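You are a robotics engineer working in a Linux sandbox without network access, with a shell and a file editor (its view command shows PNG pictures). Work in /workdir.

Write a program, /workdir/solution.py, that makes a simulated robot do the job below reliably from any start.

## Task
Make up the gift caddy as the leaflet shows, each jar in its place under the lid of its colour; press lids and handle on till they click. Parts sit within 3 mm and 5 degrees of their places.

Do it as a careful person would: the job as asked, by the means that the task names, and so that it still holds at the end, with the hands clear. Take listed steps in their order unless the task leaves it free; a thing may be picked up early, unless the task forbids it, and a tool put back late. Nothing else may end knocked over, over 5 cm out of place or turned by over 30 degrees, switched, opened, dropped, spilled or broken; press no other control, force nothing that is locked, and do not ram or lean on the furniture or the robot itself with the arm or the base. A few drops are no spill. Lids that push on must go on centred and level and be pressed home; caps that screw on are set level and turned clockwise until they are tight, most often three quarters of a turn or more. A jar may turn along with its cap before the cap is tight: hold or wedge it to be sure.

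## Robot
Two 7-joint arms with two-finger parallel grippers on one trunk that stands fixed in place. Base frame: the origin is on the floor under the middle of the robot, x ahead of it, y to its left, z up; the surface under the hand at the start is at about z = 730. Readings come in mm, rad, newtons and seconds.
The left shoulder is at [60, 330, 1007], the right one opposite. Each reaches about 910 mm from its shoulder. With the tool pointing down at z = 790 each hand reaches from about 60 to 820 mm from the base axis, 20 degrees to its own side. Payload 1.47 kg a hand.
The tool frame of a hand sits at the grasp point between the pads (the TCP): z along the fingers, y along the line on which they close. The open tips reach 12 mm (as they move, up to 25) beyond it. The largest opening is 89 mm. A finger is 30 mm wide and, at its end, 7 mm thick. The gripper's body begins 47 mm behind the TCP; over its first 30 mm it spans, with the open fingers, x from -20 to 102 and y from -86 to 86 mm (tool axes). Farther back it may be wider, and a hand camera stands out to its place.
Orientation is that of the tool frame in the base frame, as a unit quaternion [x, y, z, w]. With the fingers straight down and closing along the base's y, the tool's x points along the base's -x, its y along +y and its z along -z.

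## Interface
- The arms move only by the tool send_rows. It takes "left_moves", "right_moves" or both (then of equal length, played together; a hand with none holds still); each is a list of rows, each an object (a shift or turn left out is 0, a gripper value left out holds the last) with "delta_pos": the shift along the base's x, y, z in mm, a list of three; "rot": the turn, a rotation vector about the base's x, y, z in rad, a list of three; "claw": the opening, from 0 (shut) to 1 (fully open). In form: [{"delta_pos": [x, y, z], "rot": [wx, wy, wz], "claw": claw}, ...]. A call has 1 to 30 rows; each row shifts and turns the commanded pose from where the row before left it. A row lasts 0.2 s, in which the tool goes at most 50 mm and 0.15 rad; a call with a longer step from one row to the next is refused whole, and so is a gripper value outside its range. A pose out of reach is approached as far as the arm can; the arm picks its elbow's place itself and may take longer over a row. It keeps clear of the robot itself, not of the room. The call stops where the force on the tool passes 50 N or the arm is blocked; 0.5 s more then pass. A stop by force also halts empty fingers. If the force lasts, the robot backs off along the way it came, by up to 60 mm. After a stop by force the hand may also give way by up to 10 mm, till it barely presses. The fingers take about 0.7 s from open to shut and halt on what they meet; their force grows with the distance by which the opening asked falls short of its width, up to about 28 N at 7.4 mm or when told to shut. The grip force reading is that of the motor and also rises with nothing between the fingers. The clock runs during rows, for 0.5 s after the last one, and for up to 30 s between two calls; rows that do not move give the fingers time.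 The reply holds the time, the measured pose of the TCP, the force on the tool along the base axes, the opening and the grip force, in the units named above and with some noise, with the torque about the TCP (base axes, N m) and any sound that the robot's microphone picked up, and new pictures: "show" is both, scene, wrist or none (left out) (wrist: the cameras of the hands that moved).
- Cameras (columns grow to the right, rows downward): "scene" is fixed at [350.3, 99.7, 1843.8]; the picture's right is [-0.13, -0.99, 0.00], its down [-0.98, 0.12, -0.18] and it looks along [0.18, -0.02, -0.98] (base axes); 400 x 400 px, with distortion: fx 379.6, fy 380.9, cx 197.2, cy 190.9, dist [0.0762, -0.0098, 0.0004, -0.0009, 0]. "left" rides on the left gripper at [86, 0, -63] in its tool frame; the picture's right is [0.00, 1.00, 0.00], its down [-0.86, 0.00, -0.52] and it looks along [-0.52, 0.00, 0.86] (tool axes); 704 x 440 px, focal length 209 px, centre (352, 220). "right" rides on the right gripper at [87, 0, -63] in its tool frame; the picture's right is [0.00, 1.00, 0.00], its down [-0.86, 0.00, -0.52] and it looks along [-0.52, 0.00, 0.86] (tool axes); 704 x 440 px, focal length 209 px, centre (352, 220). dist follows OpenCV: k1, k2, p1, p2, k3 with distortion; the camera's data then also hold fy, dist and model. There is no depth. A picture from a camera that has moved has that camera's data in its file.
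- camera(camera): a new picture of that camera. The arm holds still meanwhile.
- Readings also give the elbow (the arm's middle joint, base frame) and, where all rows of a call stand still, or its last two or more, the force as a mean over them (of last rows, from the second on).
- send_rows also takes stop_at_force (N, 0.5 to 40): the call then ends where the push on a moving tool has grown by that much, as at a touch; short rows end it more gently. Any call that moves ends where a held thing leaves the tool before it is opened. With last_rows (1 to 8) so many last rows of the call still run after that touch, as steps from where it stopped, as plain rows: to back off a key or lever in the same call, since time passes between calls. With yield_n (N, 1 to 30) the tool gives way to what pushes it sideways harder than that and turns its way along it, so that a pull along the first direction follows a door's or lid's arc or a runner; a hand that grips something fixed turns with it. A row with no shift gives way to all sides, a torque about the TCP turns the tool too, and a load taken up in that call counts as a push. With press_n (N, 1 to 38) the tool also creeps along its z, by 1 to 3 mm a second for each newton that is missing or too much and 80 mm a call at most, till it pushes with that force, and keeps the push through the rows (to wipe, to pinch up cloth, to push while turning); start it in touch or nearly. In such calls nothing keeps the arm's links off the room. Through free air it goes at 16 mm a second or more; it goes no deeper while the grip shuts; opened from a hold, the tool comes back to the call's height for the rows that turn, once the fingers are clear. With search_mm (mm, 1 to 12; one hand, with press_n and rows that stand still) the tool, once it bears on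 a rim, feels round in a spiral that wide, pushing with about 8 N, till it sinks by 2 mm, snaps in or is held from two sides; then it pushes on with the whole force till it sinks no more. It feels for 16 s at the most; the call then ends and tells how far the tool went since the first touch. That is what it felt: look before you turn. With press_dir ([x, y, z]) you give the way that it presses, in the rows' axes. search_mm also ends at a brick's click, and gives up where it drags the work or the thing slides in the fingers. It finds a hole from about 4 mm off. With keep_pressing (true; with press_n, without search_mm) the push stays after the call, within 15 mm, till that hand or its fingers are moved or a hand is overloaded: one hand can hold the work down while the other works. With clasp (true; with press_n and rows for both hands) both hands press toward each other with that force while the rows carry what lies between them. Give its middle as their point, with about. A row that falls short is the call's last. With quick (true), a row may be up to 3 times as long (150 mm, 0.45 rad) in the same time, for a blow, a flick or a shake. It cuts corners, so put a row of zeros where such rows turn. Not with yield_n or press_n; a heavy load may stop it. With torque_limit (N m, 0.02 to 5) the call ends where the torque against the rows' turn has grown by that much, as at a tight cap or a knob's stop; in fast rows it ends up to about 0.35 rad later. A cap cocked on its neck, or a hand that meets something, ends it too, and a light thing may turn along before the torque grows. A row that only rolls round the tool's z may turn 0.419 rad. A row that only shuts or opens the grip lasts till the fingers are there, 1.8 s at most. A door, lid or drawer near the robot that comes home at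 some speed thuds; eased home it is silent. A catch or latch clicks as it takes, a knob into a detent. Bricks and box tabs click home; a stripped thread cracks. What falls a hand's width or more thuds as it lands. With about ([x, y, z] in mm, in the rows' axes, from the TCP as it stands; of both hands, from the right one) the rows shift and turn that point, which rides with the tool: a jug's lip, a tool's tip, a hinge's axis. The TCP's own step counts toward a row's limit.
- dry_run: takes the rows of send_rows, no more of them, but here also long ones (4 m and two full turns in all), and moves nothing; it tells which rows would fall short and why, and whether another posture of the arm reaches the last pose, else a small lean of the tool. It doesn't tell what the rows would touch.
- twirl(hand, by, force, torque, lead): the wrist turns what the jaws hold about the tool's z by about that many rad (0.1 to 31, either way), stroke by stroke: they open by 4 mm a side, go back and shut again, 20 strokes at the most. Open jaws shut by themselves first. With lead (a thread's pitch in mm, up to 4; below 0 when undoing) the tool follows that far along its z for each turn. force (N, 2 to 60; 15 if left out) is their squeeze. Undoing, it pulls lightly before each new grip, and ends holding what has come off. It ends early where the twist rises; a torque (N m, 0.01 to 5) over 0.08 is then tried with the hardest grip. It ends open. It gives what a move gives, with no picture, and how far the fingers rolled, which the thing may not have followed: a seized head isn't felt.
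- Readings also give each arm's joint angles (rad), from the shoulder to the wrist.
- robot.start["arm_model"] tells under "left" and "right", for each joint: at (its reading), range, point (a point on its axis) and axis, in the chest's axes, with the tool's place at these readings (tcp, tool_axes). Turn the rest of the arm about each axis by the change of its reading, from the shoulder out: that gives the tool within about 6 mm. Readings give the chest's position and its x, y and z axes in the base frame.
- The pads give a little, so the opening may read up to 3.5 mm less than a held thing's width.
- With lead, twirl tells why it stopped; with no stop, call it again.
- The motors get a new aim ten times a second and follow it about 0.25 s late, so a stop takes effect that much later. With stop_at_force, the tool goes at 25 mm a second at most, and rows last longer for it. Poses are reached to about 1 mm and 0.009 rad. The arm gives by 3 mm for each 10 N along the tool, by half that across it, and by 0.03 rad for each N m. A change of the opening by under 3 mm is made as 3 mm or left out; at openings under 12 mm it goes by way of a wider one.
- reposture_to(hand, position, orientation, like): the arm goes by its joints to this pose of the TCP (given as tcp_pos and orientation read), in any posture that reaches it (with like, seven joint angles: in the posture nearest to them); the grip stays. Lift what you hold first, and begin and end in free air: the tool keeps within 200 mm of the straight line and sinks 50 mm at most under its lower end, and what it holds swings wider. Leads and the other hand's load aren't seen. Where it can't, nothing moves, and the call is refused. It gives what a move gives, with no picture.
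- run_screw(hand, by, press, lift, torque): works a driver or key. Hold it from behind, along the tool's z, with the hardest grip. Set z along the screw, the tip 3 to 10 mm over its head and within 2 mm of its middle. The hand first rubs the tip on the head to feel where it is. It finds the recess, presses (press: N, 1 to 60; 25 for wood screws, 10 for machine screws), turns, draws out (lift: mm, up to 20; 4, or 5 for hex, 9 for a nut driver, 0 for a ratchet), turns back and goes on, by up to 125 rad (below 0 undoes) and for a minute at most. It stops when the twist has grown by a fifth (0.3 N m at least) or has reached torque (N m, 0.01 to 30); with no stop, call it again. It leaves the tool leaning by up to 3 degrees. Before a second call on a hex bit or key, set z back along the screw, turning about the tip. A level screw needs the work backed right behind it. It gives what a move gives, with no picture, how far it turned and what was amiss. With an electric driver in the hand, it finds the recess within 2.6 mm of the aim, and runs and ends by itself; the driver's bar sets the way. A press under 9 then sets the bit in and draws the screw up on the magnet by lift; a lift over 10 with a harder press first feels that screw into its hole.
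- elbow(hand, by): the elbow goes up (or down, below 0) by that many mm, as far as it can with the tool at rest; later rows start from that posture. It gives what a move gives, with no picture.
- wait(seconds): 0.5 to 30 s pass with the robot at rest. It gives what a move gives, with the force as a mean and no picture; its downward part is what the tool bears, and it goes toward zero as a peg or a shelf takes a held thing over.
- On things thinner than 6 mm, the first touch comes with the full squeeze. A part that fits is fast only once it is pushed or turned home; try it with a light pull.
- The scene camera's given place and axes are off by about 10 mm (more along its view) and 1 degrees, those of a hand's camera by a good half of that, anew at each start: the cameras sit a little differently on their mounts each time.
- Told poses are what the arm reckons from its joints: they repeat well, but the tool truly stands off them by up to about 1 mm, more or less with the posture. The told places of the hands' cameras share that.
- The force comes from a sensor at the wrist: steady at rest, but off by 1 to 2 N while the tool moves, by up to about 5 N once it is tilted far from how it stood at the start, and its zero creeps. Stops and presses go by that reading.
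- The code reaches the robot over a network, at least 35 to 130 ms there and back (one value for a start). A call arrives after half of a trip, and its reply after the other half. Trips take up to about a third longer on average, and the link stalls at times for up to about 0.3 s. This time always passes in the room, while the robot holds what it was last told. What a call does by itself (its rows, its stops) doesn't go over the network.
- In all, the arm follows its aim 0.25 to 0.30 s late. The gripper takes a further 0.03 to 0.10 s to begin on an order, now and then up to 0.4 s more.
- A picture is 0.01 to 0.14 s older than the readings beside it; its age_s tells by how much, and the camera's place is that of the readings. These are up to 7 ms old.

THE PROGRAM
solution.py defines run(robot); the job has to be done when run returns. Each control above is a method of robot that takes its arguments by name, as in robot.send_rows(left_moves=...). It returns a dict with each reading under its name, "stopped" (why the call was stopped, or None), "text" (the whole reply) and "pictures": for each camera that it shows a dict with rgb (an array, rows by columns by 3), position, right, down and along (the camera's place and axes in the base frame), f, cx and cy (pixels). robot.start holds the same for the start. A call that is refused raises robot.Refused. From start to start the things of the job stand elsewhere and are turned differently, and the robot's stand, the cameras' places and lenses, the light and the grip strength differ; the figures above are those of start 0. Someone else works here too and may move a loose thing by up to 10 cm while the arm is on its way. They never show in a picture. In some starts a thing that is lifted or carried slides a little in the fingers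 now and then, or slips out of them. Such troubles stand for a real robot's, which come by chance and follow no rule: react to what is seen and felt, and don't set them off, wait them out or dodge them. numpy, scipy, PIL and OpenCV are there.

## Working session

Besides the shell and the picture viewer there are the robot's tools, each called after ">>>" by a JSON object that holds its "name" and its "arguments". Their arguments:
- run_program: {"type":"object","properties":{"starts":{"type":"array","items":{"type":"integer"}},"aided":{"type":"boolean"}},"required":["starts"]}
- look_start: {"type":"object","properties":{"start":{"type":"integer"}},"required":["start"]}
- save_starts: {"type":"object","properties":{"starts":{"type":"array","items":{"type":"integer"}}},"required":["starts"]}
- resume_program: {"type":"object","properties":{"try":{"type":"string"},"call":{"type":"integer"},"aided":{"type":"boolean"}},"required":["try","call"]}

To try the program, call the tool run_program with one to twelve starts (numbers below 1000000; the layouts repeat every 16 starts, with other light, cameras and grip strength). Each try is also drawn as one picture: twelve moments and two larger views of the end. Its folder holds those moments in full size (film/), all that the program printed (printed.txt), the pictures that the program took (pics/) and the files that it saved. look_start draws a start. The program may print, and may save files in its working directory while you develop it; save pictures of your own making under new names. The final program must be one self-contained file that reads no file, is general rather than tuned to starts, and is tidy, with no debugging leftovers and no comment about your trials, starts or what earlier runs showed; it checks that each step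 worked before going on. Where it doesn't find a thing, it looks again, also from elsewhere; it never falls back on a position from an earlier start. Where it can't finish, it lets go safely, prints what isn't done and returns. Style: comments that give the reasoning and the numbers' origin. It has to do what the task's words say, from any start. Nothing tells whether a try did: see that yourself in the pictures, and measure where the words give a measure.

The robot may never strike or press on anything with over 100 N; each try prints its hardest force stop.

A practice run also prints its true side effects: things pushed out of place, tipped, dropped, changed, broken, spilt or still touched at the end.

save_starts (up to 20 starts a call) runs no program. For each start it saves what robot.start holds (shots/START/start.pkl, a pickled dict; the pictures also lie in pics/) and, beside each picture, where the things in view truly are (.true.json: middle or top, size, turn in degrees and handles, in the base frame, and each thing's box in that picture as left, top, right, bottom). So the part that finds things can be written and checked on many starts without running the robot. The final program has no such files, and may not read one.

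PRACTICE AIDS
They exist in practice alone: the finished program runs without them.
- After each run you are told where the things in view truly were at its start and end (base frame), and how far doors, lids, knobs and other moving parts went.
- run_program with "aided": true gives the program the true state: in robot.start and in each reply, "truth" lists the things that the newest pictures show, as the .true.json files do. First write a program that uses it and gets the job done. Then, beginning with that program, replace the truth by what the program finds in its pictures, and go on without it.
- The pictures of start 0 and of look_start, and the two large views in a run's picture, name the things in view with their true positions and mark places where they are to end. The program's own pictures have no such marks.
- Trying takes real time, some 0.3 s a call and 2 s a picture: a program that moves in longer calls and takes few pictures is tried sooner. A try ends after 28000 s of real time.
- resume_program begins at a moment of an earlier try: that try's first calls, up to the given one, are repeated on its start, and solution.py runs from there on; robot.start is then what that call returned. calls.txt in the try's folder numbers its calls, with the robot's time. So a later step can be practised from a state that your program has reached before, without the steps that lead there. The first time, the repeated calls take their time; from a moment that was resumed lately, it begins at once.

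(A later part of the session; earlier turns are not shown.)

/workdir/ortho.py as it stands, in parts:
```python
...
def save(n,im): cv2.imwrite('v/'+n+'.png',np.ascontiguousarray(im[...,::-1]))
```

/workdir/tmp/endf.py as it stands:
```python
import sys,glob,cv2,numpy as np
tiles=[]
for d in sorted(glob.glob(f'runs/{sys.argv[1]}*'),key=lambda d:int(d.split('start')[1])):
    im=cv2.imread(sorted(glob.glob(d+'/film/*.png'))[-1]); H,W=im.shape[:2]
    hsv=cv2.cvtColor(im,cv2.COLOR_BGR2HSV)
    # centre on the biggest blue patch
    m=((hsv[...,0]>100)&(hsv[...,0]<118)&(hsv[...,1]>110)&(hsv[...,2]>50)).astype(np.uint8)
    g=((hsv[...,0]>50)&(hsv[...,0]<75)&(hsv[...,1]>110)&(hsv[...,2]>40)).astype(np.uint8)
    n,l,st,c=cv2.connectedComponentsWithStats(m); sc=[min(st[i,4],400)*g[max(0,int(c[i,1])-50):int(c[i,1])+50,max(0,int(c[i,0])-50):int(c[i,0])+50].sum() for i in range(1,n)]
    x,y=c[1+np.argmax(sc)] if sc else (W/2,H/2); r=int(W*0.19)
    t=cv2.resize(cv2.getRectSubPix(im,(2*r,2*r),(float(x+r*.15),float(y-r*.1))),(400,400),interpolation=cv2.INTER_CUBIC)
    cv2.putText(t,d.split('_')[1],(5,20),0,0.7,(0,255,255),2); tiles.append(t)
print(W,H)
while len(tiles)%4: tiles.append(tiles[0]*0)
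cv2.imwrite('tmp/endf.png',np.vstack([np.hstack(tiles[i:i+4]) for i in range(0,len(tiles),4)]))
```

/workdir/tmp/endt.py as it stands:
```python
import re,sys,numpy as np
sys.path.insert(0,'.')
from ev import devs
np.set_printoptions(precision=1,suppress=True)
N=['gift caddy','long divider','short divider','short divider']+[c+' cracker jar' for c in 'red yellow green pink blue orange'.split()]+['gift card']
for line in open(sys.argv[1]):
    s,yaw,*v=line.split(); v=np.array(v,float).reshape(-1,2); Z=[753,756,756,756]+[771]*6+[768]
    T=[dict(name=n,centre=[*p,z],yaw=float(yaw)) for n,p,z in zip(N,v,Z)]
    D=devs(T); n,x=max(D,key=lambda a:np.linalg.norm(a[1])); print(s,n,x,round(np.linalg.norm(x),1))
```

>>> {"name": "run_program", "arguments": {"starts": [179,180,181,182,183,184,185,186,187,188,189,190], "aided": false}}

```text
start 179: the program ran to its end; ended at 737 s after 383 calls; force stops 0; side effects: none; picture: runs/065_start179/film.png
truly, at the start (base frame, mm): gift caddy middle [713.0, 96.0, 753.0], turned -91.0 degrees; long divider middle [590.0, 80.0, 754.0], turned -90.0 degrees; short divider middle [510.0, 80.0, 754.0], turned -90.0 degrees; short divider middle [550.0, 80.0, 754.0], turned -90.0 degrees; red cracker jar middle [891.0, 326.0, 765.0], turned 104.0 degrees; yellow cracker jar middle [447.0, 118.0, 765.0], turned -30.0 degrees; green cracker jar middle [578.0, 252.0, 765.0], turned -165.0 degrees; pink cracker jar middle [475.0, 241.0, 765.0], turned -175.0 degrees; blue cracker jar middle [713.0, 400.0, 765.0], turned -92.0 degrees; orange cracker jar middle [486.0, 381.0, 765.0], turned -46.0 degrees; gift card middle [810.0, 325.0, 768.0], turned -90.0 degrees; red jar lid middle [353.0, -148.0,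 737.0], turned 5.0 degrees; yellow jar lid middle [455.0, -99.0, 737.0], turned -161.0 degrees; green jar lid middle [428.0, 24.0, 737.0], turned -127.0 degrees; pink jar lid middle [640.0, -353.0, 737.0], turned -21.0 degrees; blue jar lid middle [614.0, -119.0, 737.0], turned -86.0 degrees
truly, at the end (base frame, mm): gift caddy middle [709.0, 99.0, 753.0], turned -92.0 degrees; long divider middle [713.0, 99.0, 756.0], turned -92.0 degrees; short divider middle [713.0, 63.0, 756.0], turned -1.0 degrees; short divider middle [714.0, 135.0, 756.0], turned -2.0 degrees; red cracker jar middle [751.0, 171.0, 771.0], turned 104.0 degrees; yellow cracker jar middle [749.0, 98.0, 771.0], turned -46.0 degrees; green cracker jar middle [747.0, 27.0, 771.0], turned 165.0 degrees; pink cracker jar middle [679.0, 172.0, 771.0], turned -176.0 degrees; blue cracker jar middle [677.0, 100.0, 771.0], turned -139.0 degrees; orange cracker jar middle [676.0, 29.0, 771.0], turned -93.0 degrees; gift card middle [634.0, 101.0, 768.0], turned -92.0 degrees; red jar lid middle [751.0, 171.0, 803.0], turned 20.0 degrees; yellow jar lid middle [749.0, 98.0, 803.0], turned -161.0 degrees; green jar lid middle [747.0, 27.0, 803.0], turned -128.0 degrees; pink jar lid middle [679.0, 172.0, 803.0], turned 99.0 degrees; blue jar lid middle [677.0, 100.0, 803.0], turned -90.0 degrees

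start 180: the program ran to its end; ended at 678 s after 356 calls; force stops 0; side effects: none; picture: runs/065_start180/film.png
truly, at the start (base frame, mm): gift caddy middle [720.0, 28.0, 753.0], turned -90.0 degrees; long divider middle [590.0, 30.0, 754.0], turned -90.0 degrees; short divider middle [510.0, 30.0, 754.0], turned -90.0 degrees; short divider middle [550.0, 30.0, 754.0], turned -90.0 degrees; red cracker jar middle [747.0, 245.0, 765.0], turned 90.0 degrees; yellow cracker jar middle [650.0, 224.0, 765.0], turned -166.0 degrees; green cracker jar middle [694.0, 361.0, 765.0], turned 23.0 degrees; pink cracker jar middle [420.0, 126.0, 765.0], turned -140.0 degrees; blue cracker jar middle [603.0, 333.0, 765.0], turned 117.0 degrees; orange cracker jar middle [457.0, 234.0, 765.0], turned 142.0 degrees; gift card middle [810.0, 275.0, 768.0], turned -90.0 degrees; red jar lid middle [429.0, 14.0, 737.0], turned 160.0 degrees; yellow jar lid middle [760.0, -206.0, 737.0], turned -22.0 degrees; green jar lid middle [516.0, -142.0, 737.0], turned -119.0 degrees; pink jar lid middle [341.0, -133.0, 737.0], turned -175.0 degrees; blue jar lid middle [672.0, -172.0, 737.0], turned 78.0 degrees
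truly, at the end (base frame, mm): gift caddy middle [717.0, 31.0, 753.0], turned -90.0 degrees; long divider middle [721.0, 31.0, 756.0], turned -90.0 degrees; short divider middle [721.0, -5.0, 756.0], turned 180.0 degrees; short divider middle [721.0, 66.0, 756.0], turned -1.0 degrees; red cracker jar middle [757.0, 103.0, 771.0], turned 90.0 degrees; yellow cracker jar middle [758.0, 31.0, 771.0], turned 165.0 degrees; green cracker jar middle [758.0, -41.0, 771.0], turned -21.0 degrees; pink cracker jar middle [686.0, 102.0, 771.0], turned -140.0 degrees; blue cracker jar middle [686.0, 32.0, 771.0], turned 73.0 degrees; orange cracker jar middle [685.0, -41.0, 771.0], turned 142.0 degrees; gift card middle [641.0, 32.0, 768.0], turned -90.0 degrees; red jar lid middle [757.0, 103.0, 803.0], turned 161.0 degrees; yellow jar lid middle [758.0, 31.0, 803.0], turned 8.0 degrees; green jar lid middle [758.0, -41.0, 803.0], turned -105.0 degrees; pink jar lid middle [686.0, 102.0, 803.0], turned -160.0 degrees; blue jar lid middle [686.0, 32.0, 803.0], turned 107.0 degrees

start 181: the program ran to its end; ended at 877 s after 462 calls; force stops 0; side effects: none; picture: runs/065_start181/film.png
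truly, at the start (base frame, mm): gift caddy middle [716.0, 76.0, 753.0], turned -89.0 degrees; long divider middle [590.0, 80.0, 754.0], turned -90.0 degrees; short divider middle [510.0, 80.0, 754.0], turned -90.0 degrees; short divider middle [550.0, 80.0, 754.0], turned -90.0 degrees; red cracker jar middle [858.0, 431.0, 765.0], turned -74.0 degrees; yellow cracker jar middle [725.0, 421.0, 765.0], turned -144.0 degrees; green cracker jar middle [386.0, 355.0, 765.0], turned -164.0 degrees; pink cracker jar middle [629.0, 298.0, 765.0], turned -15.0 degrees; blue cracker jar middle [539.0, 262.0, 765.0], turned 118.0 degrees; orange cracker jar middle [520.0, 437.0, 765.0], turned -63.0 degrees; gift card middle [810.0, 325.0, 768.0], turned -90.0 degrees; red jar lid middle [408.0, -163.0, 737.0], turned -160.0 degrees; yellow jar lid middle [433.0, 27.0, 737.0], turned 90.0 degrees; green jar lid middle [694.0, -107.0, 737.0], turned 178.0 degrees; pink jar lid middle [592.0, -122.0, 737.0], turned -103.0 degrees; blue jar lid middle [874.0, -142.0, 737.0], turned 26.0 degrees
truly, at the end (base frame, mm): gift caddy middle [714.0, 77.0, 753.0], turned -89.0 degrees; long divider middle [718.0, 77.0, 756.0], turned -90.0 degrees; short divider middle [719.0, 41.0, 756.0], turned 1.0 degrees; short divider middle [718.0, 113.0, 756.0], turned 0.0 degrees; red cracker jar middle [754.0, 149.0, 771.0], turned -104.0 degrees; yellow cracker jar middle [754.0, 79.0, 771.0], turned 142.0 degrees; green cracker jar middle [757.0, 7.0, 771.0], turned 35.0 degrees; pink cracker jar middle [682.0, 148.0, 771.0], turned -31.0 degrees; blue cracker jar middle [682.0, 78.0, 771.0], turned 88.0 degrees; orange cracker jar middle [683.0, 6.0, 771.0], turned -57.0 degrees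; gift card middle [640.0, 77.0, 768.0], turned -90.0 degrees; red jar lid middle [754.0, 149.0, 803.0], turned -160.0 degrees; yellow jar lid middle [754.0, 79.0, 803.0], turned 88.0 degrees; green jar lid middle [757.0, 7.0, 803.0], turned -165.0 degrees; pink jar lid middle [682.0, 148.0, 803.0], turned -76.0 degrees; blue jar lid middle [682.0, 78.0, 803.0], turned 71.0 degrees
Trying again: the green jar slipped out of the fingers.
Trying again: the orange jar slipped out of the fingers.
Trying again: something is in the way of the orange jar.

start 182: the program ran to its end; ended at 714 s after 373 calls; force stops 0; side effects: none; picture: runs/065_start182/film.png
truly, at the start (base frame, mm): gift caddy middle [735.0, 73.0, 753.0], turned -101.0 degrees; long divider middle [590.0, 80.0, 754.0], turned -90.0 degrees; short divider middle [510.0, 80.0, 754.0], turned -90.0 degrees; short divider middle [550.0, 80.0, 754.0], turned -90.0 degrees; red cracker jar middle [744.0, 431.0, 765.0], turned 136.0 degrees; yellow cracker jar middle [444.0, 419.0, 765.0], turned -30.0 degrees; green cracker jar middle [928.0, 368.0, 765.0], turned -70.0 degrees; pink cracker jar middle [446.0, 277.0, 765.0], turned 62.0 degrees; blue cracker jar middle [685.0, 289.0, 765.0], turned -120.0 degrees; orange cracker jar middle [538.0, 451.0, 765.0], turned -163.0 degrees; gift card middle [810.0, 325.0, 768.0], turned -90.0 degrees; red jar lid middle [723.0, -157.0, 737.0], turned 45.0 degrees; yellow jar lid middle [359.0, -149.0, 737.0], turned -102.0 degrees; green jar lid middle [381.0, 89.0, 737.0], turned -79.0 degrees; pink jar lid middle [499.0, -214.0, 737.0], turned 156.0 degrees; blue jar lid middle [593.0, -172.0, 737.0], turned 49.0 degrees
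truly, at the end (base frame, mm): gift caddy middle [731.0, 70.0, 753.0], turned -102.0 degrees; long divider middle [735.0, 69.0, 756.0], turned -102.0 degrees; short divider middle [727.0, 34.0, 756.0], turned -12.0 degrees; short divider middle [743.0, 104.0, 756.0], turned -13.0 degrees; red cracker jar middle [786.0, 131.0, 771.0], turned 121.0 degrees; yellow cracker jar middle [770.0, 63.0, 771.0], turned -61.0 degrees; green cracker jar middle [756.0, -9.0, 771.0], turned -72.0 degrees; pink cracker jar middle [715.0, 147.0, 771.0], turned 61.0 degrees; blue cracker jar middle [701.0, 77.0, 771.0], turned 178.0 degrees; orange cracker jar middle [684.0, 7.0, 771.0], turned 121.0 degrees; gift card middle [658.0, 85.0, 768.0], turned -102.0 degrees; red jar lid middle [786.0, 131.0, 803.0], turned 46.0 degrees; yellow jar lid middle [770.0, 63.0, 803.0], turned -103.0 degrees; green jar lid middle [756.0, -9.0, 803.0], turned -95.0 degrees; pink jar lid middle [715.0, 147.0, 803.0], turned 139.0 degrees; blue jar lid middle [701.0, 77.0, 803.0], turned 62.0 degrees

start 183: the program ran to its end; ended at 790 s after 400 calls; force stops 0; side effects: none; picture: runs/065_start183/film.png
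truly, at the start (base frame, mm): gift caddy middle [700.0, 83.0, 753.0], turned -96.0 degrees; long divider middle [590.0, 80.0, 754.0], turned -90.0 degrees; short divider middle [510.0, 80.0, 754.0], turned -90.0 degrees; short divider middle [550.0, 80.0, 754.0], turned -90.0 degrees; red cracker jar middle [864.0, 458.0, 765.0], turned 160.0 degrees; yellow cracker jar middle [541.0, 260.0, 765.0], turned -174.0 degrees; green cracker jar middle [680.0, 339.0, 765.0], turned -125.0 degrees; pink cracker jar middle [400.0, 126.0, 765.0], turned 169.0 degrees; blue cracker jar middle [571.0, 351.0, 765.0], turned -151.0 degrees; orange cracker jar middle [454.0, 290.0, 765.0], turned 171.0 degrees; gift card middle [810.0, 325.0, 768.0], turned -90.0 degrees; red jar lid middle [399.0, -79.0, 737.0], turned -95.0 degrees; yellow jar lid middle [457.0, -198.0, 737.0], turned 22.0 degrees; green jar lid middle [505.0, -98.0, 737.0], turned 51.0 degrees; pink jar lid middle [806.0, -129.0, 737.0], turned 115.0 degrees; blue jar lid middle [716.0, -106.0, 737.0], turned -94.0 degrees
truly, at the end (base frame, mm): gift caddy middle [696.0, 84.0, 753.0], turned -96.0 degrees; long divider middle [700.0, 83.0, 756.0], turned -96.0 degrees; short divider middle [697.0, 48.0, 756.0], turned -5.0 degrees; short divider middle [704.0, 120.0, 756.0], turned -6.0 degrees; red cracker jar middle [741.0, 151.0, 771.0], turned 130.0 degrees; yellow cracker jar middle [736.0, 80.0, 771.0], turned 156.0 degrees; green cracker jar middle [730.0, 10.0, 771.0], turned -170.0 degrees; pink cracker jar middle [671.0, 160.0, 771.0], turned -176.0 degrees; blue cracker jar middle [664.0, 88.0, 771.0], turned 165.0 degrees; orange cracker jar middle [656.0, 16.0, 771.0], turned 140.0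 degrees; gift card middle [621.0, 91.0, 768.0], turned -96.0 degrees; red jar lid middle [741.0, 151.0, 803.0], turned -66.0 degrees; yellow jar lid middle [736.0, 80.0, 803.0], turned 22.0 degrees; green jar lid middle [730.0, 10.0, 803.0], turned 66.0 degrees; pink jar lid middle [671.0, 160.0, 803.0], turned 145.0 degrees; blue jar lid middle [664.0, 88.0, 803.0], turned -94.0 degrees

start 184: the program ran to its end; ended at 852 s after 452 calls; force stops 0; side effects: none; picture: runs/065_start184/film.png
truly, at the start (base frame, mm): gift caddy middle [734.0, 100.0, 753.0], turned -92.0 degrees; long divider middle [590.0, 80.0, 754.0], turned -90.0 degrees; short divider middle [510.0, 80.0, 754.0], turned -90.0 degrees; short divider middle [550.0, 80.0, 754.0], turned -90.0 degrees; red cracker jar middle [889.0, 402.0, 765.0], turned -137.0 degrees; yellow cracker jar middle [399.0, 158.0, 765.0], turned 164.0 degrees; green cracker jar middle [631.0, 436.0, 765.0], turned -26.0 degrees; pink cracker jar middle [572.0, 254.0, 765.0], turned 169.0 degrees; blue cracker jar middle [461.0, 344.0, 765.0], turned 160.0 degrees; orange cracker jar middle [680.0, 310.0, 765.0], turned -126.0 degrees; gift card middle [810.0, 325.0, 768.0], turned -90.0 degrees; red jar lid middle [517.0, -90.0, 737.0], turned 31.0 degrees; yellow jar lid middle [636.0, -184.0, 737.0], turned -102.0 degrees; green jar lid middle [721.0, -169.0, 737.0], turned 91.0 degrees; pink jar lid middle [395.0, 27.0, 737.0], turned -55.0 degrees; blue jar lid middle [817.0, -145.0, 737.0], turned 59.0 degrees
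truly, at the end (base frame, mm): gift caddy middle [730.0, 102.0, 753.0], turned -93.0 degrees; long divider middle [734.0, 101.0, 756.0], turned -93.0 degrees; short divider middle [733.0, 66.0, 756.0], turned -2.0 degrees; short divider middle [736.0, 138.0, 756.0], turned -3.0 degrees; red cracker jar middle [772.0, 173.0, 771.0], turned -151.0 degrees; yellow cracker jar middle [770.0, 100.0, 771.0], turned 167.0 degrees; green cracker jar middle [767.0, 28.0, 771.0], turned -83.0 degrees; pink cracker jar middle [702.0, 175.0, 771.0], turned 169.0 degrees; blue cracker jar middle [699.0, 103.0, 771.0], turned 35.0 degrees; orange cracker jar middle [694.0, 32.0, 771.0], turned -171.0 degrees; gift card middle [656.0, 105.0, 768.0], turned -93.0 degrees; red jar lid middle [772.0, 173.0, 803.0], turned 61.0 degrees; yellow jar lid middle [770.0, 100.0, 803.0], turned -102.0 degrees; green jar lid middle [767.0, 28.0, 803.0], turned 122.0 degrees; pink jar lid middle [702.0, 175.0, 803.0], turned -56.0 degrees; blue jar lid middle [699.0, 103.0, 803.0], turned 90.0 degrees
Trying again: the blue jar slipped out of the fingers.
Trying again: the blue lid caught on the jar's rim.
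Trying again: the card slipped out of the fingers.

start 185: the program ran to its end; ended at 710 s after 373 calls; force stops 0; side effects: none; picture: runs/065_start185/film.png
truly, at the start (base frame, mm): gift caddy middle [737.0, 179.0, 753.0], turned -97.0 degrees; long divider middle [590.0, 180.0, 754.0], turned -90.0 degrees; short divider middle [510.0, 180.0, 754.0], turned -90.0 degrees; short divider middle [550.0, 180.0, 754.0], turned -90.0 degrees; red cracker jar middle [397.0, 261.0, 765.0], turned 0.0 degrees; yellow cracker jar middle [710.0, 534.0, 765.0], turned 124.0 degrees; green cracker jar middle [859.0, 512.0, 765.0], turned 79.0 degrees; pink cracker jar middle [577.0, 481.0, 765.0], turned 89.0 degrees; blue cracker jar middle [520.0, 363.0, 765.0], turned -21.0 degrees; orange cracker jar middle [689.0, 382.0, 765.0], turned -6.0 degrees; gift card middle [810.0, 425.0, 768.0], turned -90.0 degrees; red jar lid middle [563.0, -35.0, 737.0], turned 126.0 degrees; yellow jar lid middle [827.0, -58.0, 737.0], turned 18.0 degrees; green jar lid middle [537.0, 58.0, 737.0], turned -107.0 degrees; pink jar lid middle [370.0, 106.0, 737.0], turned 13.0 degrees; blue jar lid middle [695.0, -24.0, 737.0], turned -94.0 degrees
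truly, at the end (base frame, mm): gift caddy middle [735.0, 182.0, 753.0], turned -97.0 degrees; long divider middle [739.0, 181.0, 756.0], turned -97.0 degrees; short divider middle [735.0, 145.0, 756.0], turned -6.0 degrees; short divider middle [743.0, 216.0, 756.0], turned -7.0 degrees; red cracker jar middle [783.0, 248.0, 771.0], turned 25.0 degrees; yellow cracker jar middle [774.0, 176.0, 771.0], turned 64.0 degrees; green cracker jar middle [767.0, 105.0, 771.0], turned 79.0 degrees; pink cracker jar middle [712.0, 257.0, 771.0], turned 74.0 degrees; blue cracker jar middle [703.0, 186.0, 771.0], turned -65.0 degrees; orange cracker jar middle [694.0, 113.0, 771.0], turned -52.0 degrees; gift card middle [661.0, 190.0, 768.0], turned -97.0 degrees; red jar lid middle [783.0, 248.0, 803.0], turned 156.0 degrees; yellow jar lid middle [774.0, 176.0, 803.0], turned 78.0 degrees; green jar lid middle [767.0, 105.0, 803.0], turned -107.0 degrees; pink jar lid middle [712.0, 257.0, 803.0], turned 11.0 degrees; blue jar lid middle [703.0, 186.0, 803.0], turned -124.0 degrees

start 186: the program ran to its end; ended at 799 s after 407 calls; force stops 0; side effects: none; picture: runs/065_start186/film.png
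truly, at the start (base frame, mm): gift caddy middle [716.0, 80.0, 753.0], turned -90.0 degrees; long divider middle [590.0, 80.0, 754.0], turned -90.0 degrees; short divider middle [510.0, 80.0, 754.0], turned -90.0 degrees; short divider middle [550.0, 80.0, 754.0], turned -90.0 degrees; red cracker jar middle [738.0, 269.0, 765.0], turned -142.0 degrees; yellow cracker jar middle [705.0, 433.0, 765.0], turned -54.0 degrees; green cracker jar middle [882.0, 439.0, 765.0], turned 31.0 degrees; pink cracker jar middle [548.0, 372.0, 765.0], turned 120.0 degrees; blue cracker jar middle [451.0, 433.0, 765.0], turned 26.0 degrees; orange cracker jar middle [382.0, 155.0, 765.0], turned 13.0 degrees; gift card middle [810.0, 325.0, 768.0], turned -90.0 degrees; red jar lid middle [407.0, -86.0, 737.0], turned -165.0 degrees; yellow jar lid middle [753.0, -155.0, 737.0], turned 104.0 degrees; green jar lid middle [434.0, 6.0, 737.0], turned -84.0 degrees; pink jar lid middle [655.0, -119.0, 737.0], turned -88.0 degrees; blue jar lid middle [555.0, -162.0, 737.0], turned -159.0 degrees
truly, at the end (base frame, mm): gift caddy middle [715.0, 82.0, 753.0], turned -90.0 degrees; long divider middle [719.0, 82.0, 756.0], turned -90.0 degrees; short divider middle [719.0, 47.0, 756.0], turned 0.0 degrees; short divider middle [719.0, 119.0, 756.0], turned 0.0 degrees; red cracker jar middle [755.0, 154.0, 771.0], turned -156.0 degrees; yellow cracker jar middle [754.0, 82.0, 771.0], turned -99.0 degrees; green cracker jar middle [755.0, 10.0, 771.0], turned 29.0 degrees; pink cracker jar middle [683.0, 154.0, 771.0], turned 106.0 degrees; blue cracker jar middle [683.0, 83.0, 771.0], turned -33.0 degrees; orange cracker jar middle [682.0, 10.0, 771.0], turned -2.0 degrees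; gift card middle [639.0, 82.0, 768.0], turned -90.0 degrees; red jar lid middle [755.0, 154.0, 803.0], turned -170.0 degrees; yellow jar lid middle [754.0, 82.0, 803.0], turned 134.0 degrees; green jar lid middle [755.0, 10.0, 803.0], turned -83.0 degrees; pink jar lid middle [683.0, 154.0, 803.0], turned -71.0 degrees; blue jar lid middle [683.0, 83.0, 803.0], turned -158.0 degrees
Trying again: the red jar has been moved.

start 187: the program ran to its end; ended at 712 s after 384 calls; force stops 0; side effects: none; picture: runs/065_start187/film.png
truly, at the start (base frame, mm): gift caddy middle [725.0, 120.0, 753.0], turned -80.0 degrees; long divider middle [590.0, 130.0, 754.0], turned -90.0 degrees; short divider middle [510.0, 130.0, 754.0], turned -90.0 degrees; short divider middle [550.0, 130.0, 754.0], turned -90.0 degrees; red cracker jar middle [553.0, 287.0, 765.0], turned 68.0 degrees; yellow cracker jar middle [423.0, 244.0, 765.0], turned 3.0 degrees; green cracker jar middle [787.0, 517.0, 765.0], turned 150.0 degrees; pink cracker jar middle [604.0, 466.0, 765.0], turned 106.0 degrees; blue cracker jar middle [562.0, 382.0, 765.0], turned -111.0 degrees; orange cracker jar middle [382.0, 350.0, 765.0], turned -29.0 degrees; gift card middle [810.0, 375.0, 768.0], turned -90.0 degrees; red jar lid middle [561.0, -161.0, 737.0], turned -93.0 degrees; yellow jar lid middle [564.0, -70.0, 737.0], turned 153.0 degrees; green jar lid middle [378.0, -108.0, 737.0], turned -171.0 degrees; pink jar lid middle [419.0, 106.0, 737.0], turned 166.0 degrees; blue jar lid middle [843.0, -91.0, 737.0], turned 175.0 degrees
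truly, at the end (base frame, mm): gift caddy middle [707.0, 125.0, 753.0], turned -98.0 degrees; long divider middle [712.0, 124.0, 756.0], turned -98.0 degrees; short divider middle [707.0, 88.0, 756.0], turned -8.0 degrees; short divider middle [717.0, 159.0, 756.0], turned -8.0 degrees; red cracker jar middle [757.0, 191.0, 771.0], turned 67.0 degrees; yellow cracker jar middle [748.0, 120.0, 771.0], turned -31.0 degrees; green cracker jar middle [738.0, 48.0, 771.0], turned 137.0 degrees; pink cracker jar middle [687.0, 199.0, 771.0], turned 76.0 degrees; blue cracker jar middle [677.0, 130.0, 771.0], turned -95.0 degrees; orange cracker jar middle [666.0, 58.0, 771.0], turned -73.0 degrees; gift card middle [634.0, 135.0, 768.0], turned -98.0 degrees; red jar lid middle [757.0, 191.0, 803.0], turned -79.0 degrees; yellow jar lid middle [748.0, 120.0, 803.0], turned 138.0 degrees; green jar lid middle [738.0, 48.0, 803.0], turned -171.0 degrees; pink jar lid middle [687.0, 199.0, 803.0], turned 151.0 degrees; blue jar lid middle [677.0, 130.0, 803.0], turned -156.0 degrees

start 188: the program ran to its end; ended at 698 s after 373 calls; force stops 0; side effects: none; picture: runs/065_start188/film.png
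truly, at the start (base frame, mm): gift caddy middle [733.0, 85.0, 753.0], turned -96.0 degrees; long divider middle [590.0, 80.0, 754.0], turned -90.0 degrees; short divider middle [510.0, 80.0, 754.0], turned -90.0 degrees; short divider middle [550.0, 80.0, 754.0], turned -90.0 degrees; red cracker jar middle [712.0, 303.0, 765.0], turned -167.0 degrees; yellow cracker jar middle [450.0, 312.0, 765.0], turned -145.0 degrees; green cracker jar middle [784.0, 411.0, 765.0], turned 126.0 degrees; pink cracker jar middle [530.0, 210.0, 765.0], turned 67.0 degrees; blue cracker jar middle [574.0, 298.0, 765.0], turned -85.0 degrees; orange cracker jar middle [621.0, 405.0, 765.0], turned -119.0 degrees; gift card middle [810.0, 325.0, 768.0], turned -90.0 degrees; red jar lid middle [372.0, 31.0, 737.0], turned 52.0 degrees; yellow jar lid middle [737.0, -133.0, 737.0], turned 112.0 degrees; green jar lid middle [563.0, -89.0, 737.0], turned -108.0 degrees; pink jar lid middle [433.0, -116.0, 737.0], turned -53.0 degrees; blue jar lid middle [645.0, -146.0, 737.0], turned -91.0 degrees
truly, at the end (base frame, mm): gift caddy middle [730.0, 88.0, 753.0], turned -97.0 degrees; long divider middle [735.0, 87.0, 756.0], turned -97.0 degrees; short divider middle [731.0, 52.0, 756.0], turned -6.0 degrees; short divider middle [739.0, 124.0, 756.0], turned -7.0 degrees; red cracker jar middle [778.0, 155.0, 771.0], turned 178.0 degrees; yellow cracker jar middle [771.0, 83.0, 771.0], turned -174.0 degrees; green cracker jar middle [763.0, 13.0, 771.0], turned 97.0 degrees; pink cracker jar middle [707.0, 163.0, 771.0], turned 69.0 degrees; blue cracker jar middle [699.0, 92.0, 771.0], turned -132.0 degrees; orange cracker jar middle [690.0, 20.0, 771.0], turned -165.0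 degrees; gift card middle [656.0, 97.0, 768.0], turned -97.0 degrees; red jar lid middle [778.0, 155.0, 803.0], turned 82.0 degrees; yellow jar lid middle [771.0, 83.0, 803.0], turned 131.0 degrees; green jar lid middle [763.0, 13.0, 803.0], turned -108.0 degrees; pink jar lid middle [707.0, 163.0, 803.0], turned -50.0 degrees; blue jar lid middle [699.0, 92.0, 803.0], turned -93.0 degrees

start 189: the program ran to its end; ended at 889 s after 454 calls; force stops 0; side effects: none; picture: runs/065_start189/film.png
truly, at the start (base frame, mm): gift caddy middle [738.0, 155.0, 753.0], turned -97.0 degrees; long divider middle [590.0, 130.0, 754.0], turned -90.0 degrees; short divider middle [510.0, 130.0, 754.0], turned -90.0 degrees; short divider middle [550.0, 130.0, 754.0], turned -90.0 degrees; red cracker jar middle [746.0, 390.0, 765.0], turned -150.0 degrees; yellow cracker jar middle [653.0, 509.0, 765.0], turned -56.0 degrees; green cracker jar middle [893.0, 452.0, 765.0], turned 14.0 degrees; pink cracker jar middle [495.0, 449.0, 765.0], turned 44.0 degrees; blue cracker jar middle [657.0, 350.0, 765.0], turned 74.0 degrees; orange cracker jar middle [452.0, 248.0, 765.0], turned -175.0 degrees; gift card middle [810.0, 375.0, 768.0], turned -90.0 degrees; red jar lid middle [717.0, -40.0, 737.0], turned 14.0 degrees; yellow jar lid middle [783.0, -158.0, 737.0], turned 165.0 degrees; green jar lid middle [612.0, -153.0, 737.0], turned -109.0 degrees; pink jar lid middle [386.0, -52.0, 737.0], turned 114.0 degrees; blue jar lid middle [600.0, -311.0, 737.0], turned -88.0 degrees
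truly, at the end (base frame, mm): gift caddy middle [736.0, 156.0, 753.0], turned -98.0 degrees; long divider middle [740.0, 155.0, 756.0], turned -98.0 degrees; short divider middle [735.0, 120.0, 756.0], turned -8.0 degrees; short divider middle [745.0, 191.0, 756.0], turned -8.0 degrees; red cracker jar middle [786.0, 222.0, 771.0], turned -170.0 degrees; yellow cracker jar middle [777.0, 151.0, 771.0], turned -56.0 degrees; green cracker jar middle [766.0, 80.0, 771.0], turned -2.0 degrees; pink cracker jar middle [714.0, 231.0, 771.0], turned -146.0 degrees; blue cracker jar middle [705.0, 160.0, 771.0], turned 29.0 degrees; orange cracker jar middle [695.0, 89.0, 771.0], turned 154.0 degrees; gift card middle [662.0, 166.0, 768.0], turned -98.0 degrees; red jar lid middle [786.0, 222.0, 803.0], turned 42.0 degrees; yellow jar lid middle [777.0, 151.0, 803.0], turned -147.0 degrees; green jar lid middle [766.0, 80.0, 803.0], turned -80.0 degrees; pink jar lid middle [714.0, 231.0, 803.0], turned 114.0 degrees; blue jar lid middle [705.0, 160.0, 803.0], turned 2.0 degrees
Trying again: the long divider slipped out of the fingers.
Trying again: the pink jar slipped out of the fingers.

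start 190: the program ran to its end; ended at 719 s after 372 calls; force stops 0; side effects: none; picture: runs/065_start190/film.png
truly, at the start (base frame, mm): gift caddy middle [733.0, 122.0, 753.0], turned -105.0 degrees; long divider middle [590.0, 80.0, 754.0], turned -90.0 degrees; short divider middle [510.0, 80.0, 754.0], turned -90.0 degrees; short divider middle [550.0, 80.0, 754.0], turned -90.0 degrees; red cracker jar middle [573.0, 292.0, 765.0], turned 87.0 degrees; yellow cracker jar middle [536.0, 431.0, 765.0], turned -161.0 degrees; green cracker jar middle [754.0, 421.0, 765.0], turned 136.0 degrees; pink cracker jar middle [411.0, 224.0, 765.0], turned 113.0 degrees; blue cracker jar middle [656.0, 367.0, 765.0], turned 68.0 degrees; orange cracker jar middle [445.0, 325.0, 765.0], turned 159.0 degrees; gift card middle [810.0, 325.0, 768.0], turned -90.0 degrees; red jar lid middle [396.0, -126.0, 737.0], turned -172.0 degrees; yellow jar lid middle [721.0, -210.0, 737.0], turned -84.0 degrees; green jar lid middle [426.0, 43.0, 737.0], turned 0.0 degrees; pink jar lid middle [781.0, -112.0, 737.0], turned -133.0 degrees; blue jar lid middle [885.0, -198.0, 737.0], turned -55.0 degrees
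truly, at the end (base frame, mm): gift caddy middle [731.0, 121.0, 753.0], turned -105.0 degrees; long divider middle [735.0, 120.0, 756.0], turned -105.0 degrees; short divider middle [726.0, 85.0, 756.0], turned -15.0 degrees; short divider middle [745.0, 154.0, 756.0], turned -15.0 degrees; red cracker jar middle [790.0, 180.0, 771.0], turned 72.0 degrees; yellow cracker jar middle [770.0, 111.0, 771.0], turned -146.0 degrees; green cracker jar middle [753.0, 41.0, 771.0], turned 76.0 degrees; pink cracker jar middle [719.0, 198.0, 771.0], turned 113.0 degrees; blue cracker jar middle [701.0, 129.0, 771.0], turned 98.0 degrees; orange cracker jar middle [682.0, 59.0, 771.0], turned 114.0 degrees; gift card middle [660.0, 140.0, 768.0], turned -105.0 degrees; red jar lid middle [790.0, 180.0, 803.0], turned -142.0 degrees; yellow jar lid middle [770.0, 111.0, 803.0], turned -24.0 degrees; green jar lid middle [753.0, 41.0, 803.0], turned -15.0 degrees; pink jar lid middle [719.0, 198.0, 803.0], turned -103.0 degrees; blue jar lid middle [701.0, 129.0, 803.0], turned -25.0 degrees
```

```bash
cd /workdir && export PYTHONPATH=.:$PYTHONPATH && cat > tmp/e065.txt <<'E'
179 -92 709 99 713 99 713 63 714 135 751 171 749 98 747 27 679 172 677 100 676 29 634 101
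180 -90 717 31 721 31 721 -5 721 66 757 103 758 31 758 -41 686 102 686 32 685 -41 641 32
181 -89 714 77 718 77 719 41 718 113 754 149 754 79 757 7 682 148 682 78 683 6 640 77
182 -102 731 70 735 69 727 34 743 104 786 131 770 63 756 -9 715 147 701 77 684 7 658 85
183 -96 696 84 700 83 697 48 704 120 741 151 736 80 730 10 671 160 664 88 656 16 621 91
184 -93 730 102 734 101 733 66 736 138 772 173 770 100 767 28 702 175 699 103 694 32 656 105
185 -97 735 182 739 181 735 145 743 216 783 248 774 176 767 105 712 257 703 186 694 113 661 190
186 -90 715 82 719 82 719 47 719 119 755 154 754 82 755 10 683 154 683 83 682 10 639 82
187 -98 707 125 712 124 707 88 717 159 757 191 748 120 738 48 687 199 677 130 666 58 634 135
188 -97 730 88 735 87 731 52 739 124 778 155 771 83 763 13 707 163 699 92 690 20 656 97
189 -98 736 156 740 155 735 120 745 191 786 222 777 151 766 80 714 231 705 160 695 89 662 166
190 -105 731 121 735 120 726 85 745 154 790 180 770 111 753 41 719 198 701 129 682 59 660 140
E
python tmp/endt.py tmp/e065.txt; python tmp/endf.py 065; sed -n 1,40p ev.py
```

```text
179 oraj [0.3 1.2 0. ] 1.3
180 gifc [-2.   0.8  0. ] 2.2
181 grej [1.7 1.5 0. ] 2.2
182 yelj [-0.9  1.4  0. ] 1.7
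183 redj [-2.1 -1.   0. ] 2.3
184 redj [-1.6  0.8  0. ] 1.8
185 yelj [-1.1 -1.4  0. ] 1.7
186 gifc [-2.  -0.2  0. ] 2.0
187 pinj [ 1.6 -1.4  0. ] 2.1
188 grej [0.7 1.3 0. ] 1.5
189 yelj [0.8 0.6 0. ] 1.0
190 redj [1.4 0.2 0. ] 1.4
640 400
"""ev.py RUN...: deviations (caddy frame) of the end state from end_truth.pkl"""
import glob,sys,pickle,numpy as np,os
CELLS = dict(red=(36, 72), yellow=(36, 0), green=(36, -72), pink=(-36, 72), blue=(-36, 0), orange=(-36, -72))
def devs(T):
    c=[t for t in T if t['name']=='gift caddy']
    if not c: return None
    c=c[0]; items=[]
    a=np.radians(c['yaw']+90); R=np.array([[np.cos(a),-np.sin(a)],[np.sin(a),np.cos(a)]]); o=np.array(c['centre'][:2])+R@(4.5,0)
    for t in T:
        n=t['name']; p=(np.array(t['centre'][:2])-o)@R; z=t['centre'][2]
        if 'long' in n: w=(0,0,756)
        elif 'short' in n: w=(0,36*np.sign(p[1]),756)
        elif 'lid' in n: w=(*CELLS[n.split()[0]],803)
        elif 'jar' in n: w=(*CELLS[n.split()[0]],771)
        elif 'card' in n: w=(-78.5,0,768)
        elif 'handle' in n: w=(0,0,z)
        else: continue
        items.append((n[:3]+n.split()[-1][0],np.array(w,float),np.r_[p,z]-w))
    # the told yaw is rounded to a degree: refine it from the parts
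    A=[(w,d) for n,w,d in items if np.linalg.norm(d)<6]
    if len(A)>4:
        k=np.clip(sum(w[0]*d[1]-w[1]*d[0] for w,d in A)/sum(w[0]**2+w[1]**2 for w,d in A),-.009,.009)
        items=[(n,w,d-k*np.array([-w[1],w[0],0])) for n,w,d in items]
    return [(n,d) for n,w,d in items]
if __name__=='__main__':
  np.set_printoptions(precision=1,suppress=True)
  for d in sorted(sum((glob.glob(f'runs/{p}*') for p in sys.argv[1:]),[])):
    if not os.path.exists(d+'/end_truth.pkl'): continue
    D=devs(pickle.load(open(d+'/end_truth.pkl','rb')))
    if D is None: print(d[5:],'no caddy'); continue
    bad=[(n,x) for n,x in D if np.linalg.norm(x)>1.9 or abs(x[2])>1.4]
    print(d[5:],len(D),' '.join(f'{n}{x}' for n,x in bad[:5]),'...'*(len(bad)>5))
```

View /workdir/tmp/endf.png

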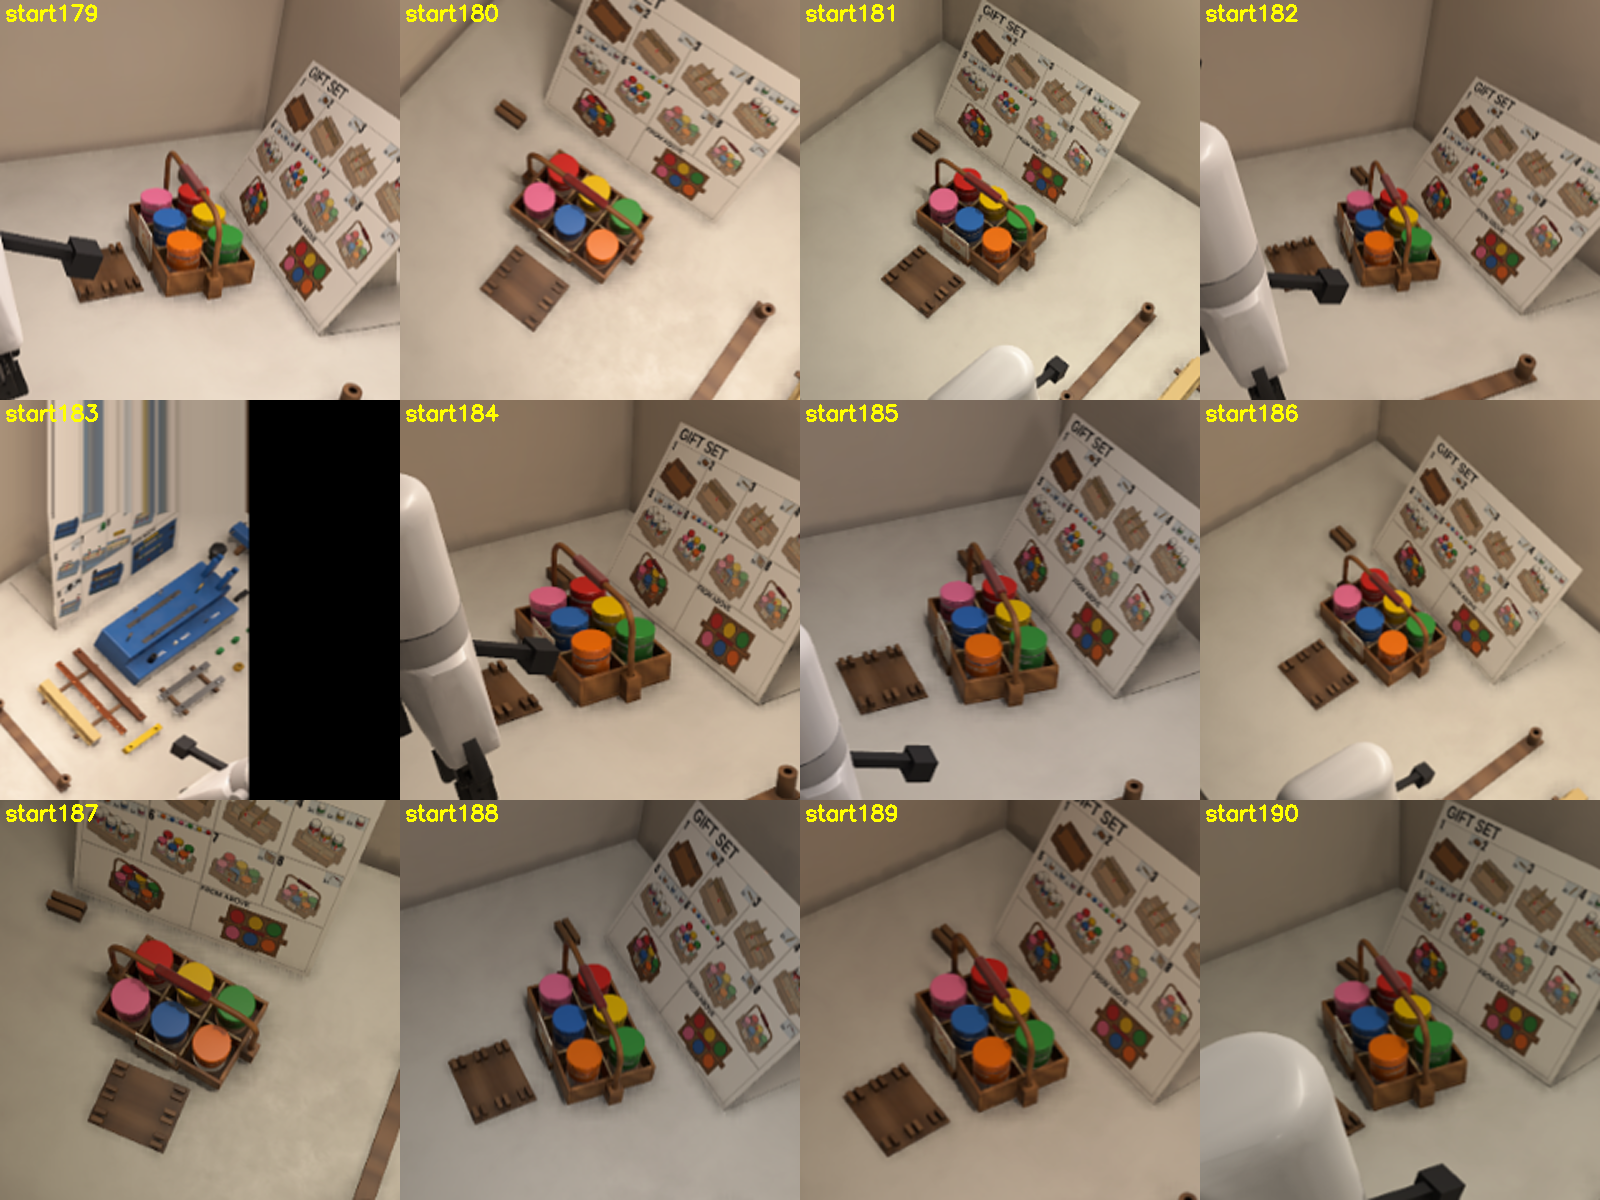

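View /workdir/runs/065_start183/film.png

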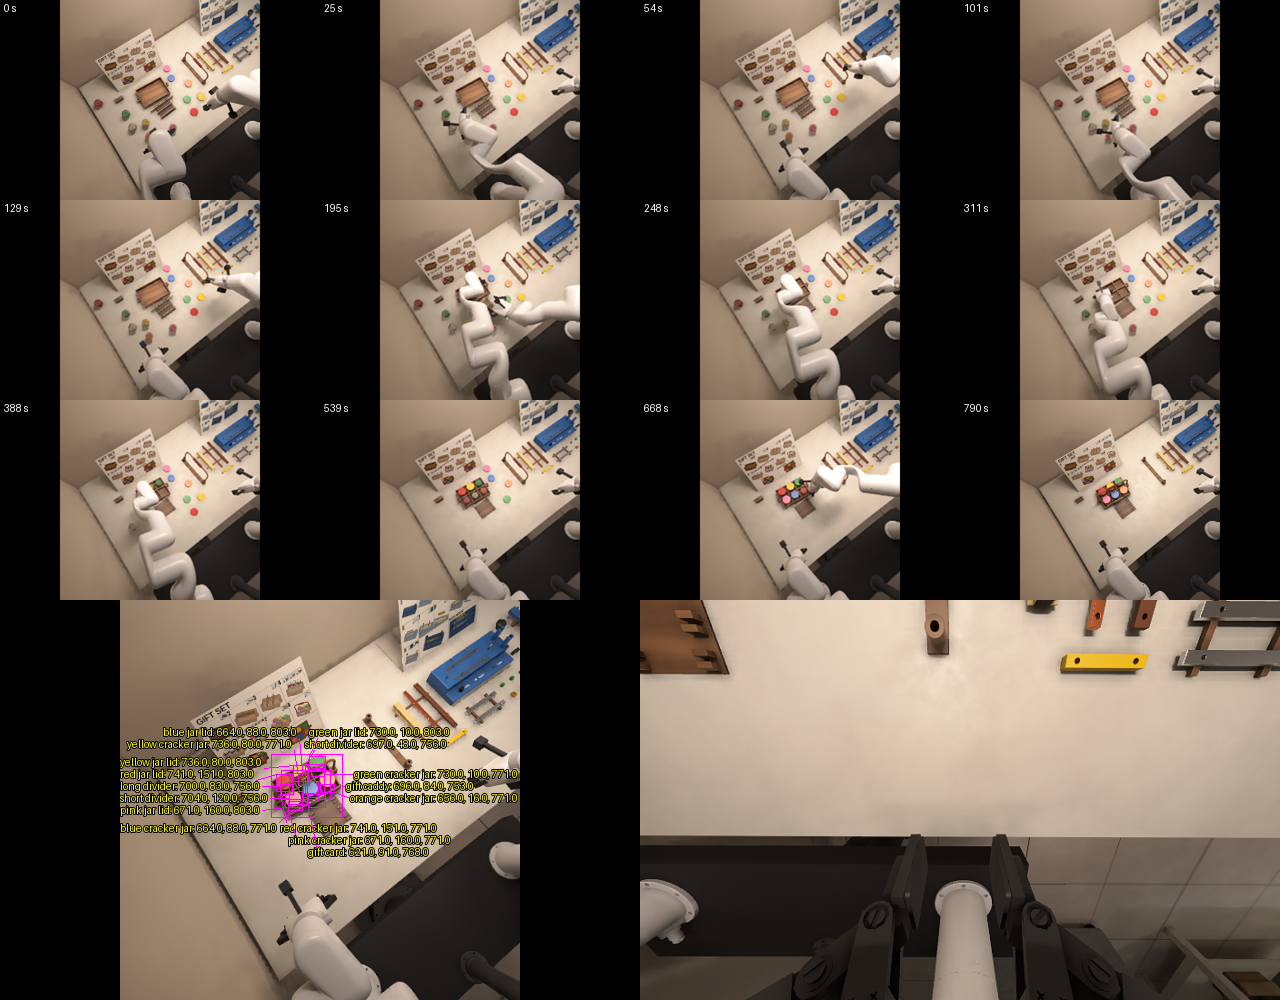

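```bash
cd /workdir && for d in runs/065_start*; do echo "$d: $(grep -c -i 'snap' $d/calls.txt) snaps, $(grep -c -i 'thud' $d/calls.txt) thuds; $(tr '\n' ' ' < $d/printed.txt | cut -c1-220)"; done; head -c 600 runs/065_start183/calls.txt; ls runs/065_start183
```

```text
runs/065_start179: 0 snaps, 0 thuds; 
runs/065_start180: 0 snaps, 0 thuds; 
runs/065_start181: 0 snaps, 0 thuds; Trying again: the green jar slipped out of the fingers. Trying again: the orange jar slipped out of the fingers. Trying again: something is in the way of the orange jar. 
runs/065_start182: 0 snaps, 0 thuds; 
runs/065_start183: 0 snaps, 0 thuds; 
runs/065_start184: 0 snaps, 0 thuds; Trying again: the blue jar slipped out of the fingers. Trying again: the blue lid caught on the jar's rim. Trying again: the card slipped out of the fingers. 
runs/065_start185: 0 snaps, 0 thuds; 
runs/065_start186: 0 snaps, 0 thuds; Trying again: the red jar has been moved. 
runs/065_start187: 0 snaps, 0 thuds; 
runs/065_start188: 0 snaps, 0 thuds; 
runs/065_start189: 0 snaps, 0 thuds; Trying again: the long divider slipped out of the fingers. Trying again: the pink jar slipped out of the fingers. 
runs/065_start190: 0 snaps, 0 thuds; 
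1 2.4 s reposture_to
2 6.0 s reposture_to
3 8.3 s reposture_to
4 10.2 s reposture_to
5 11.2 s send_rows
6 14.3 s reposture_to
7 15.4 s send_rows
8 17.8 s reposture_to
9 18.9 s send_rows
10 21.0 s reposture_to
11 22.1 s send_rows
12 25.2 s reposture_to
13 26.2 s send_rows
14 29.0 s reposture_to
15 30.0 s send_rows
16 32.5 s reposture_to
17 33.5 s send_rows
18 35.6 s reposture_to
19 39.0 s reposture_to
20 40.0 s send_rows
21 41.8 s reposture_to
22 42.9 s send_rows
23 45.5 s reposture_to
24 46.5 s send_rows
25 48.7 s reposture_to
26 49.7 s send_rows
27 53.5 s reposture_to
28 54.6 s send_rows
29 5calls.txt
film
film.png
pics
printed.txt
solution.py
```

```bash
cd /workdir && ls runs/065_start183/film | tail -3 && python -c "
from PIL import Image
import glob
f=sorted(glob.glob('runs/065_start183/film/*'))
im=Image.open(f[-1]);print(f[-1],im.size)
w,h=im.size
im.crop((int(w*.33),int(h*.32),int(w*.63),int(h*.62))).resize((720,720),Image.BICUBIC).save('tmp/z183.png')
"
```

```text
09_539s.png
10_668s.png
11_790s.png
runs/065_start183/film/11_790s.png (640, 400)
```

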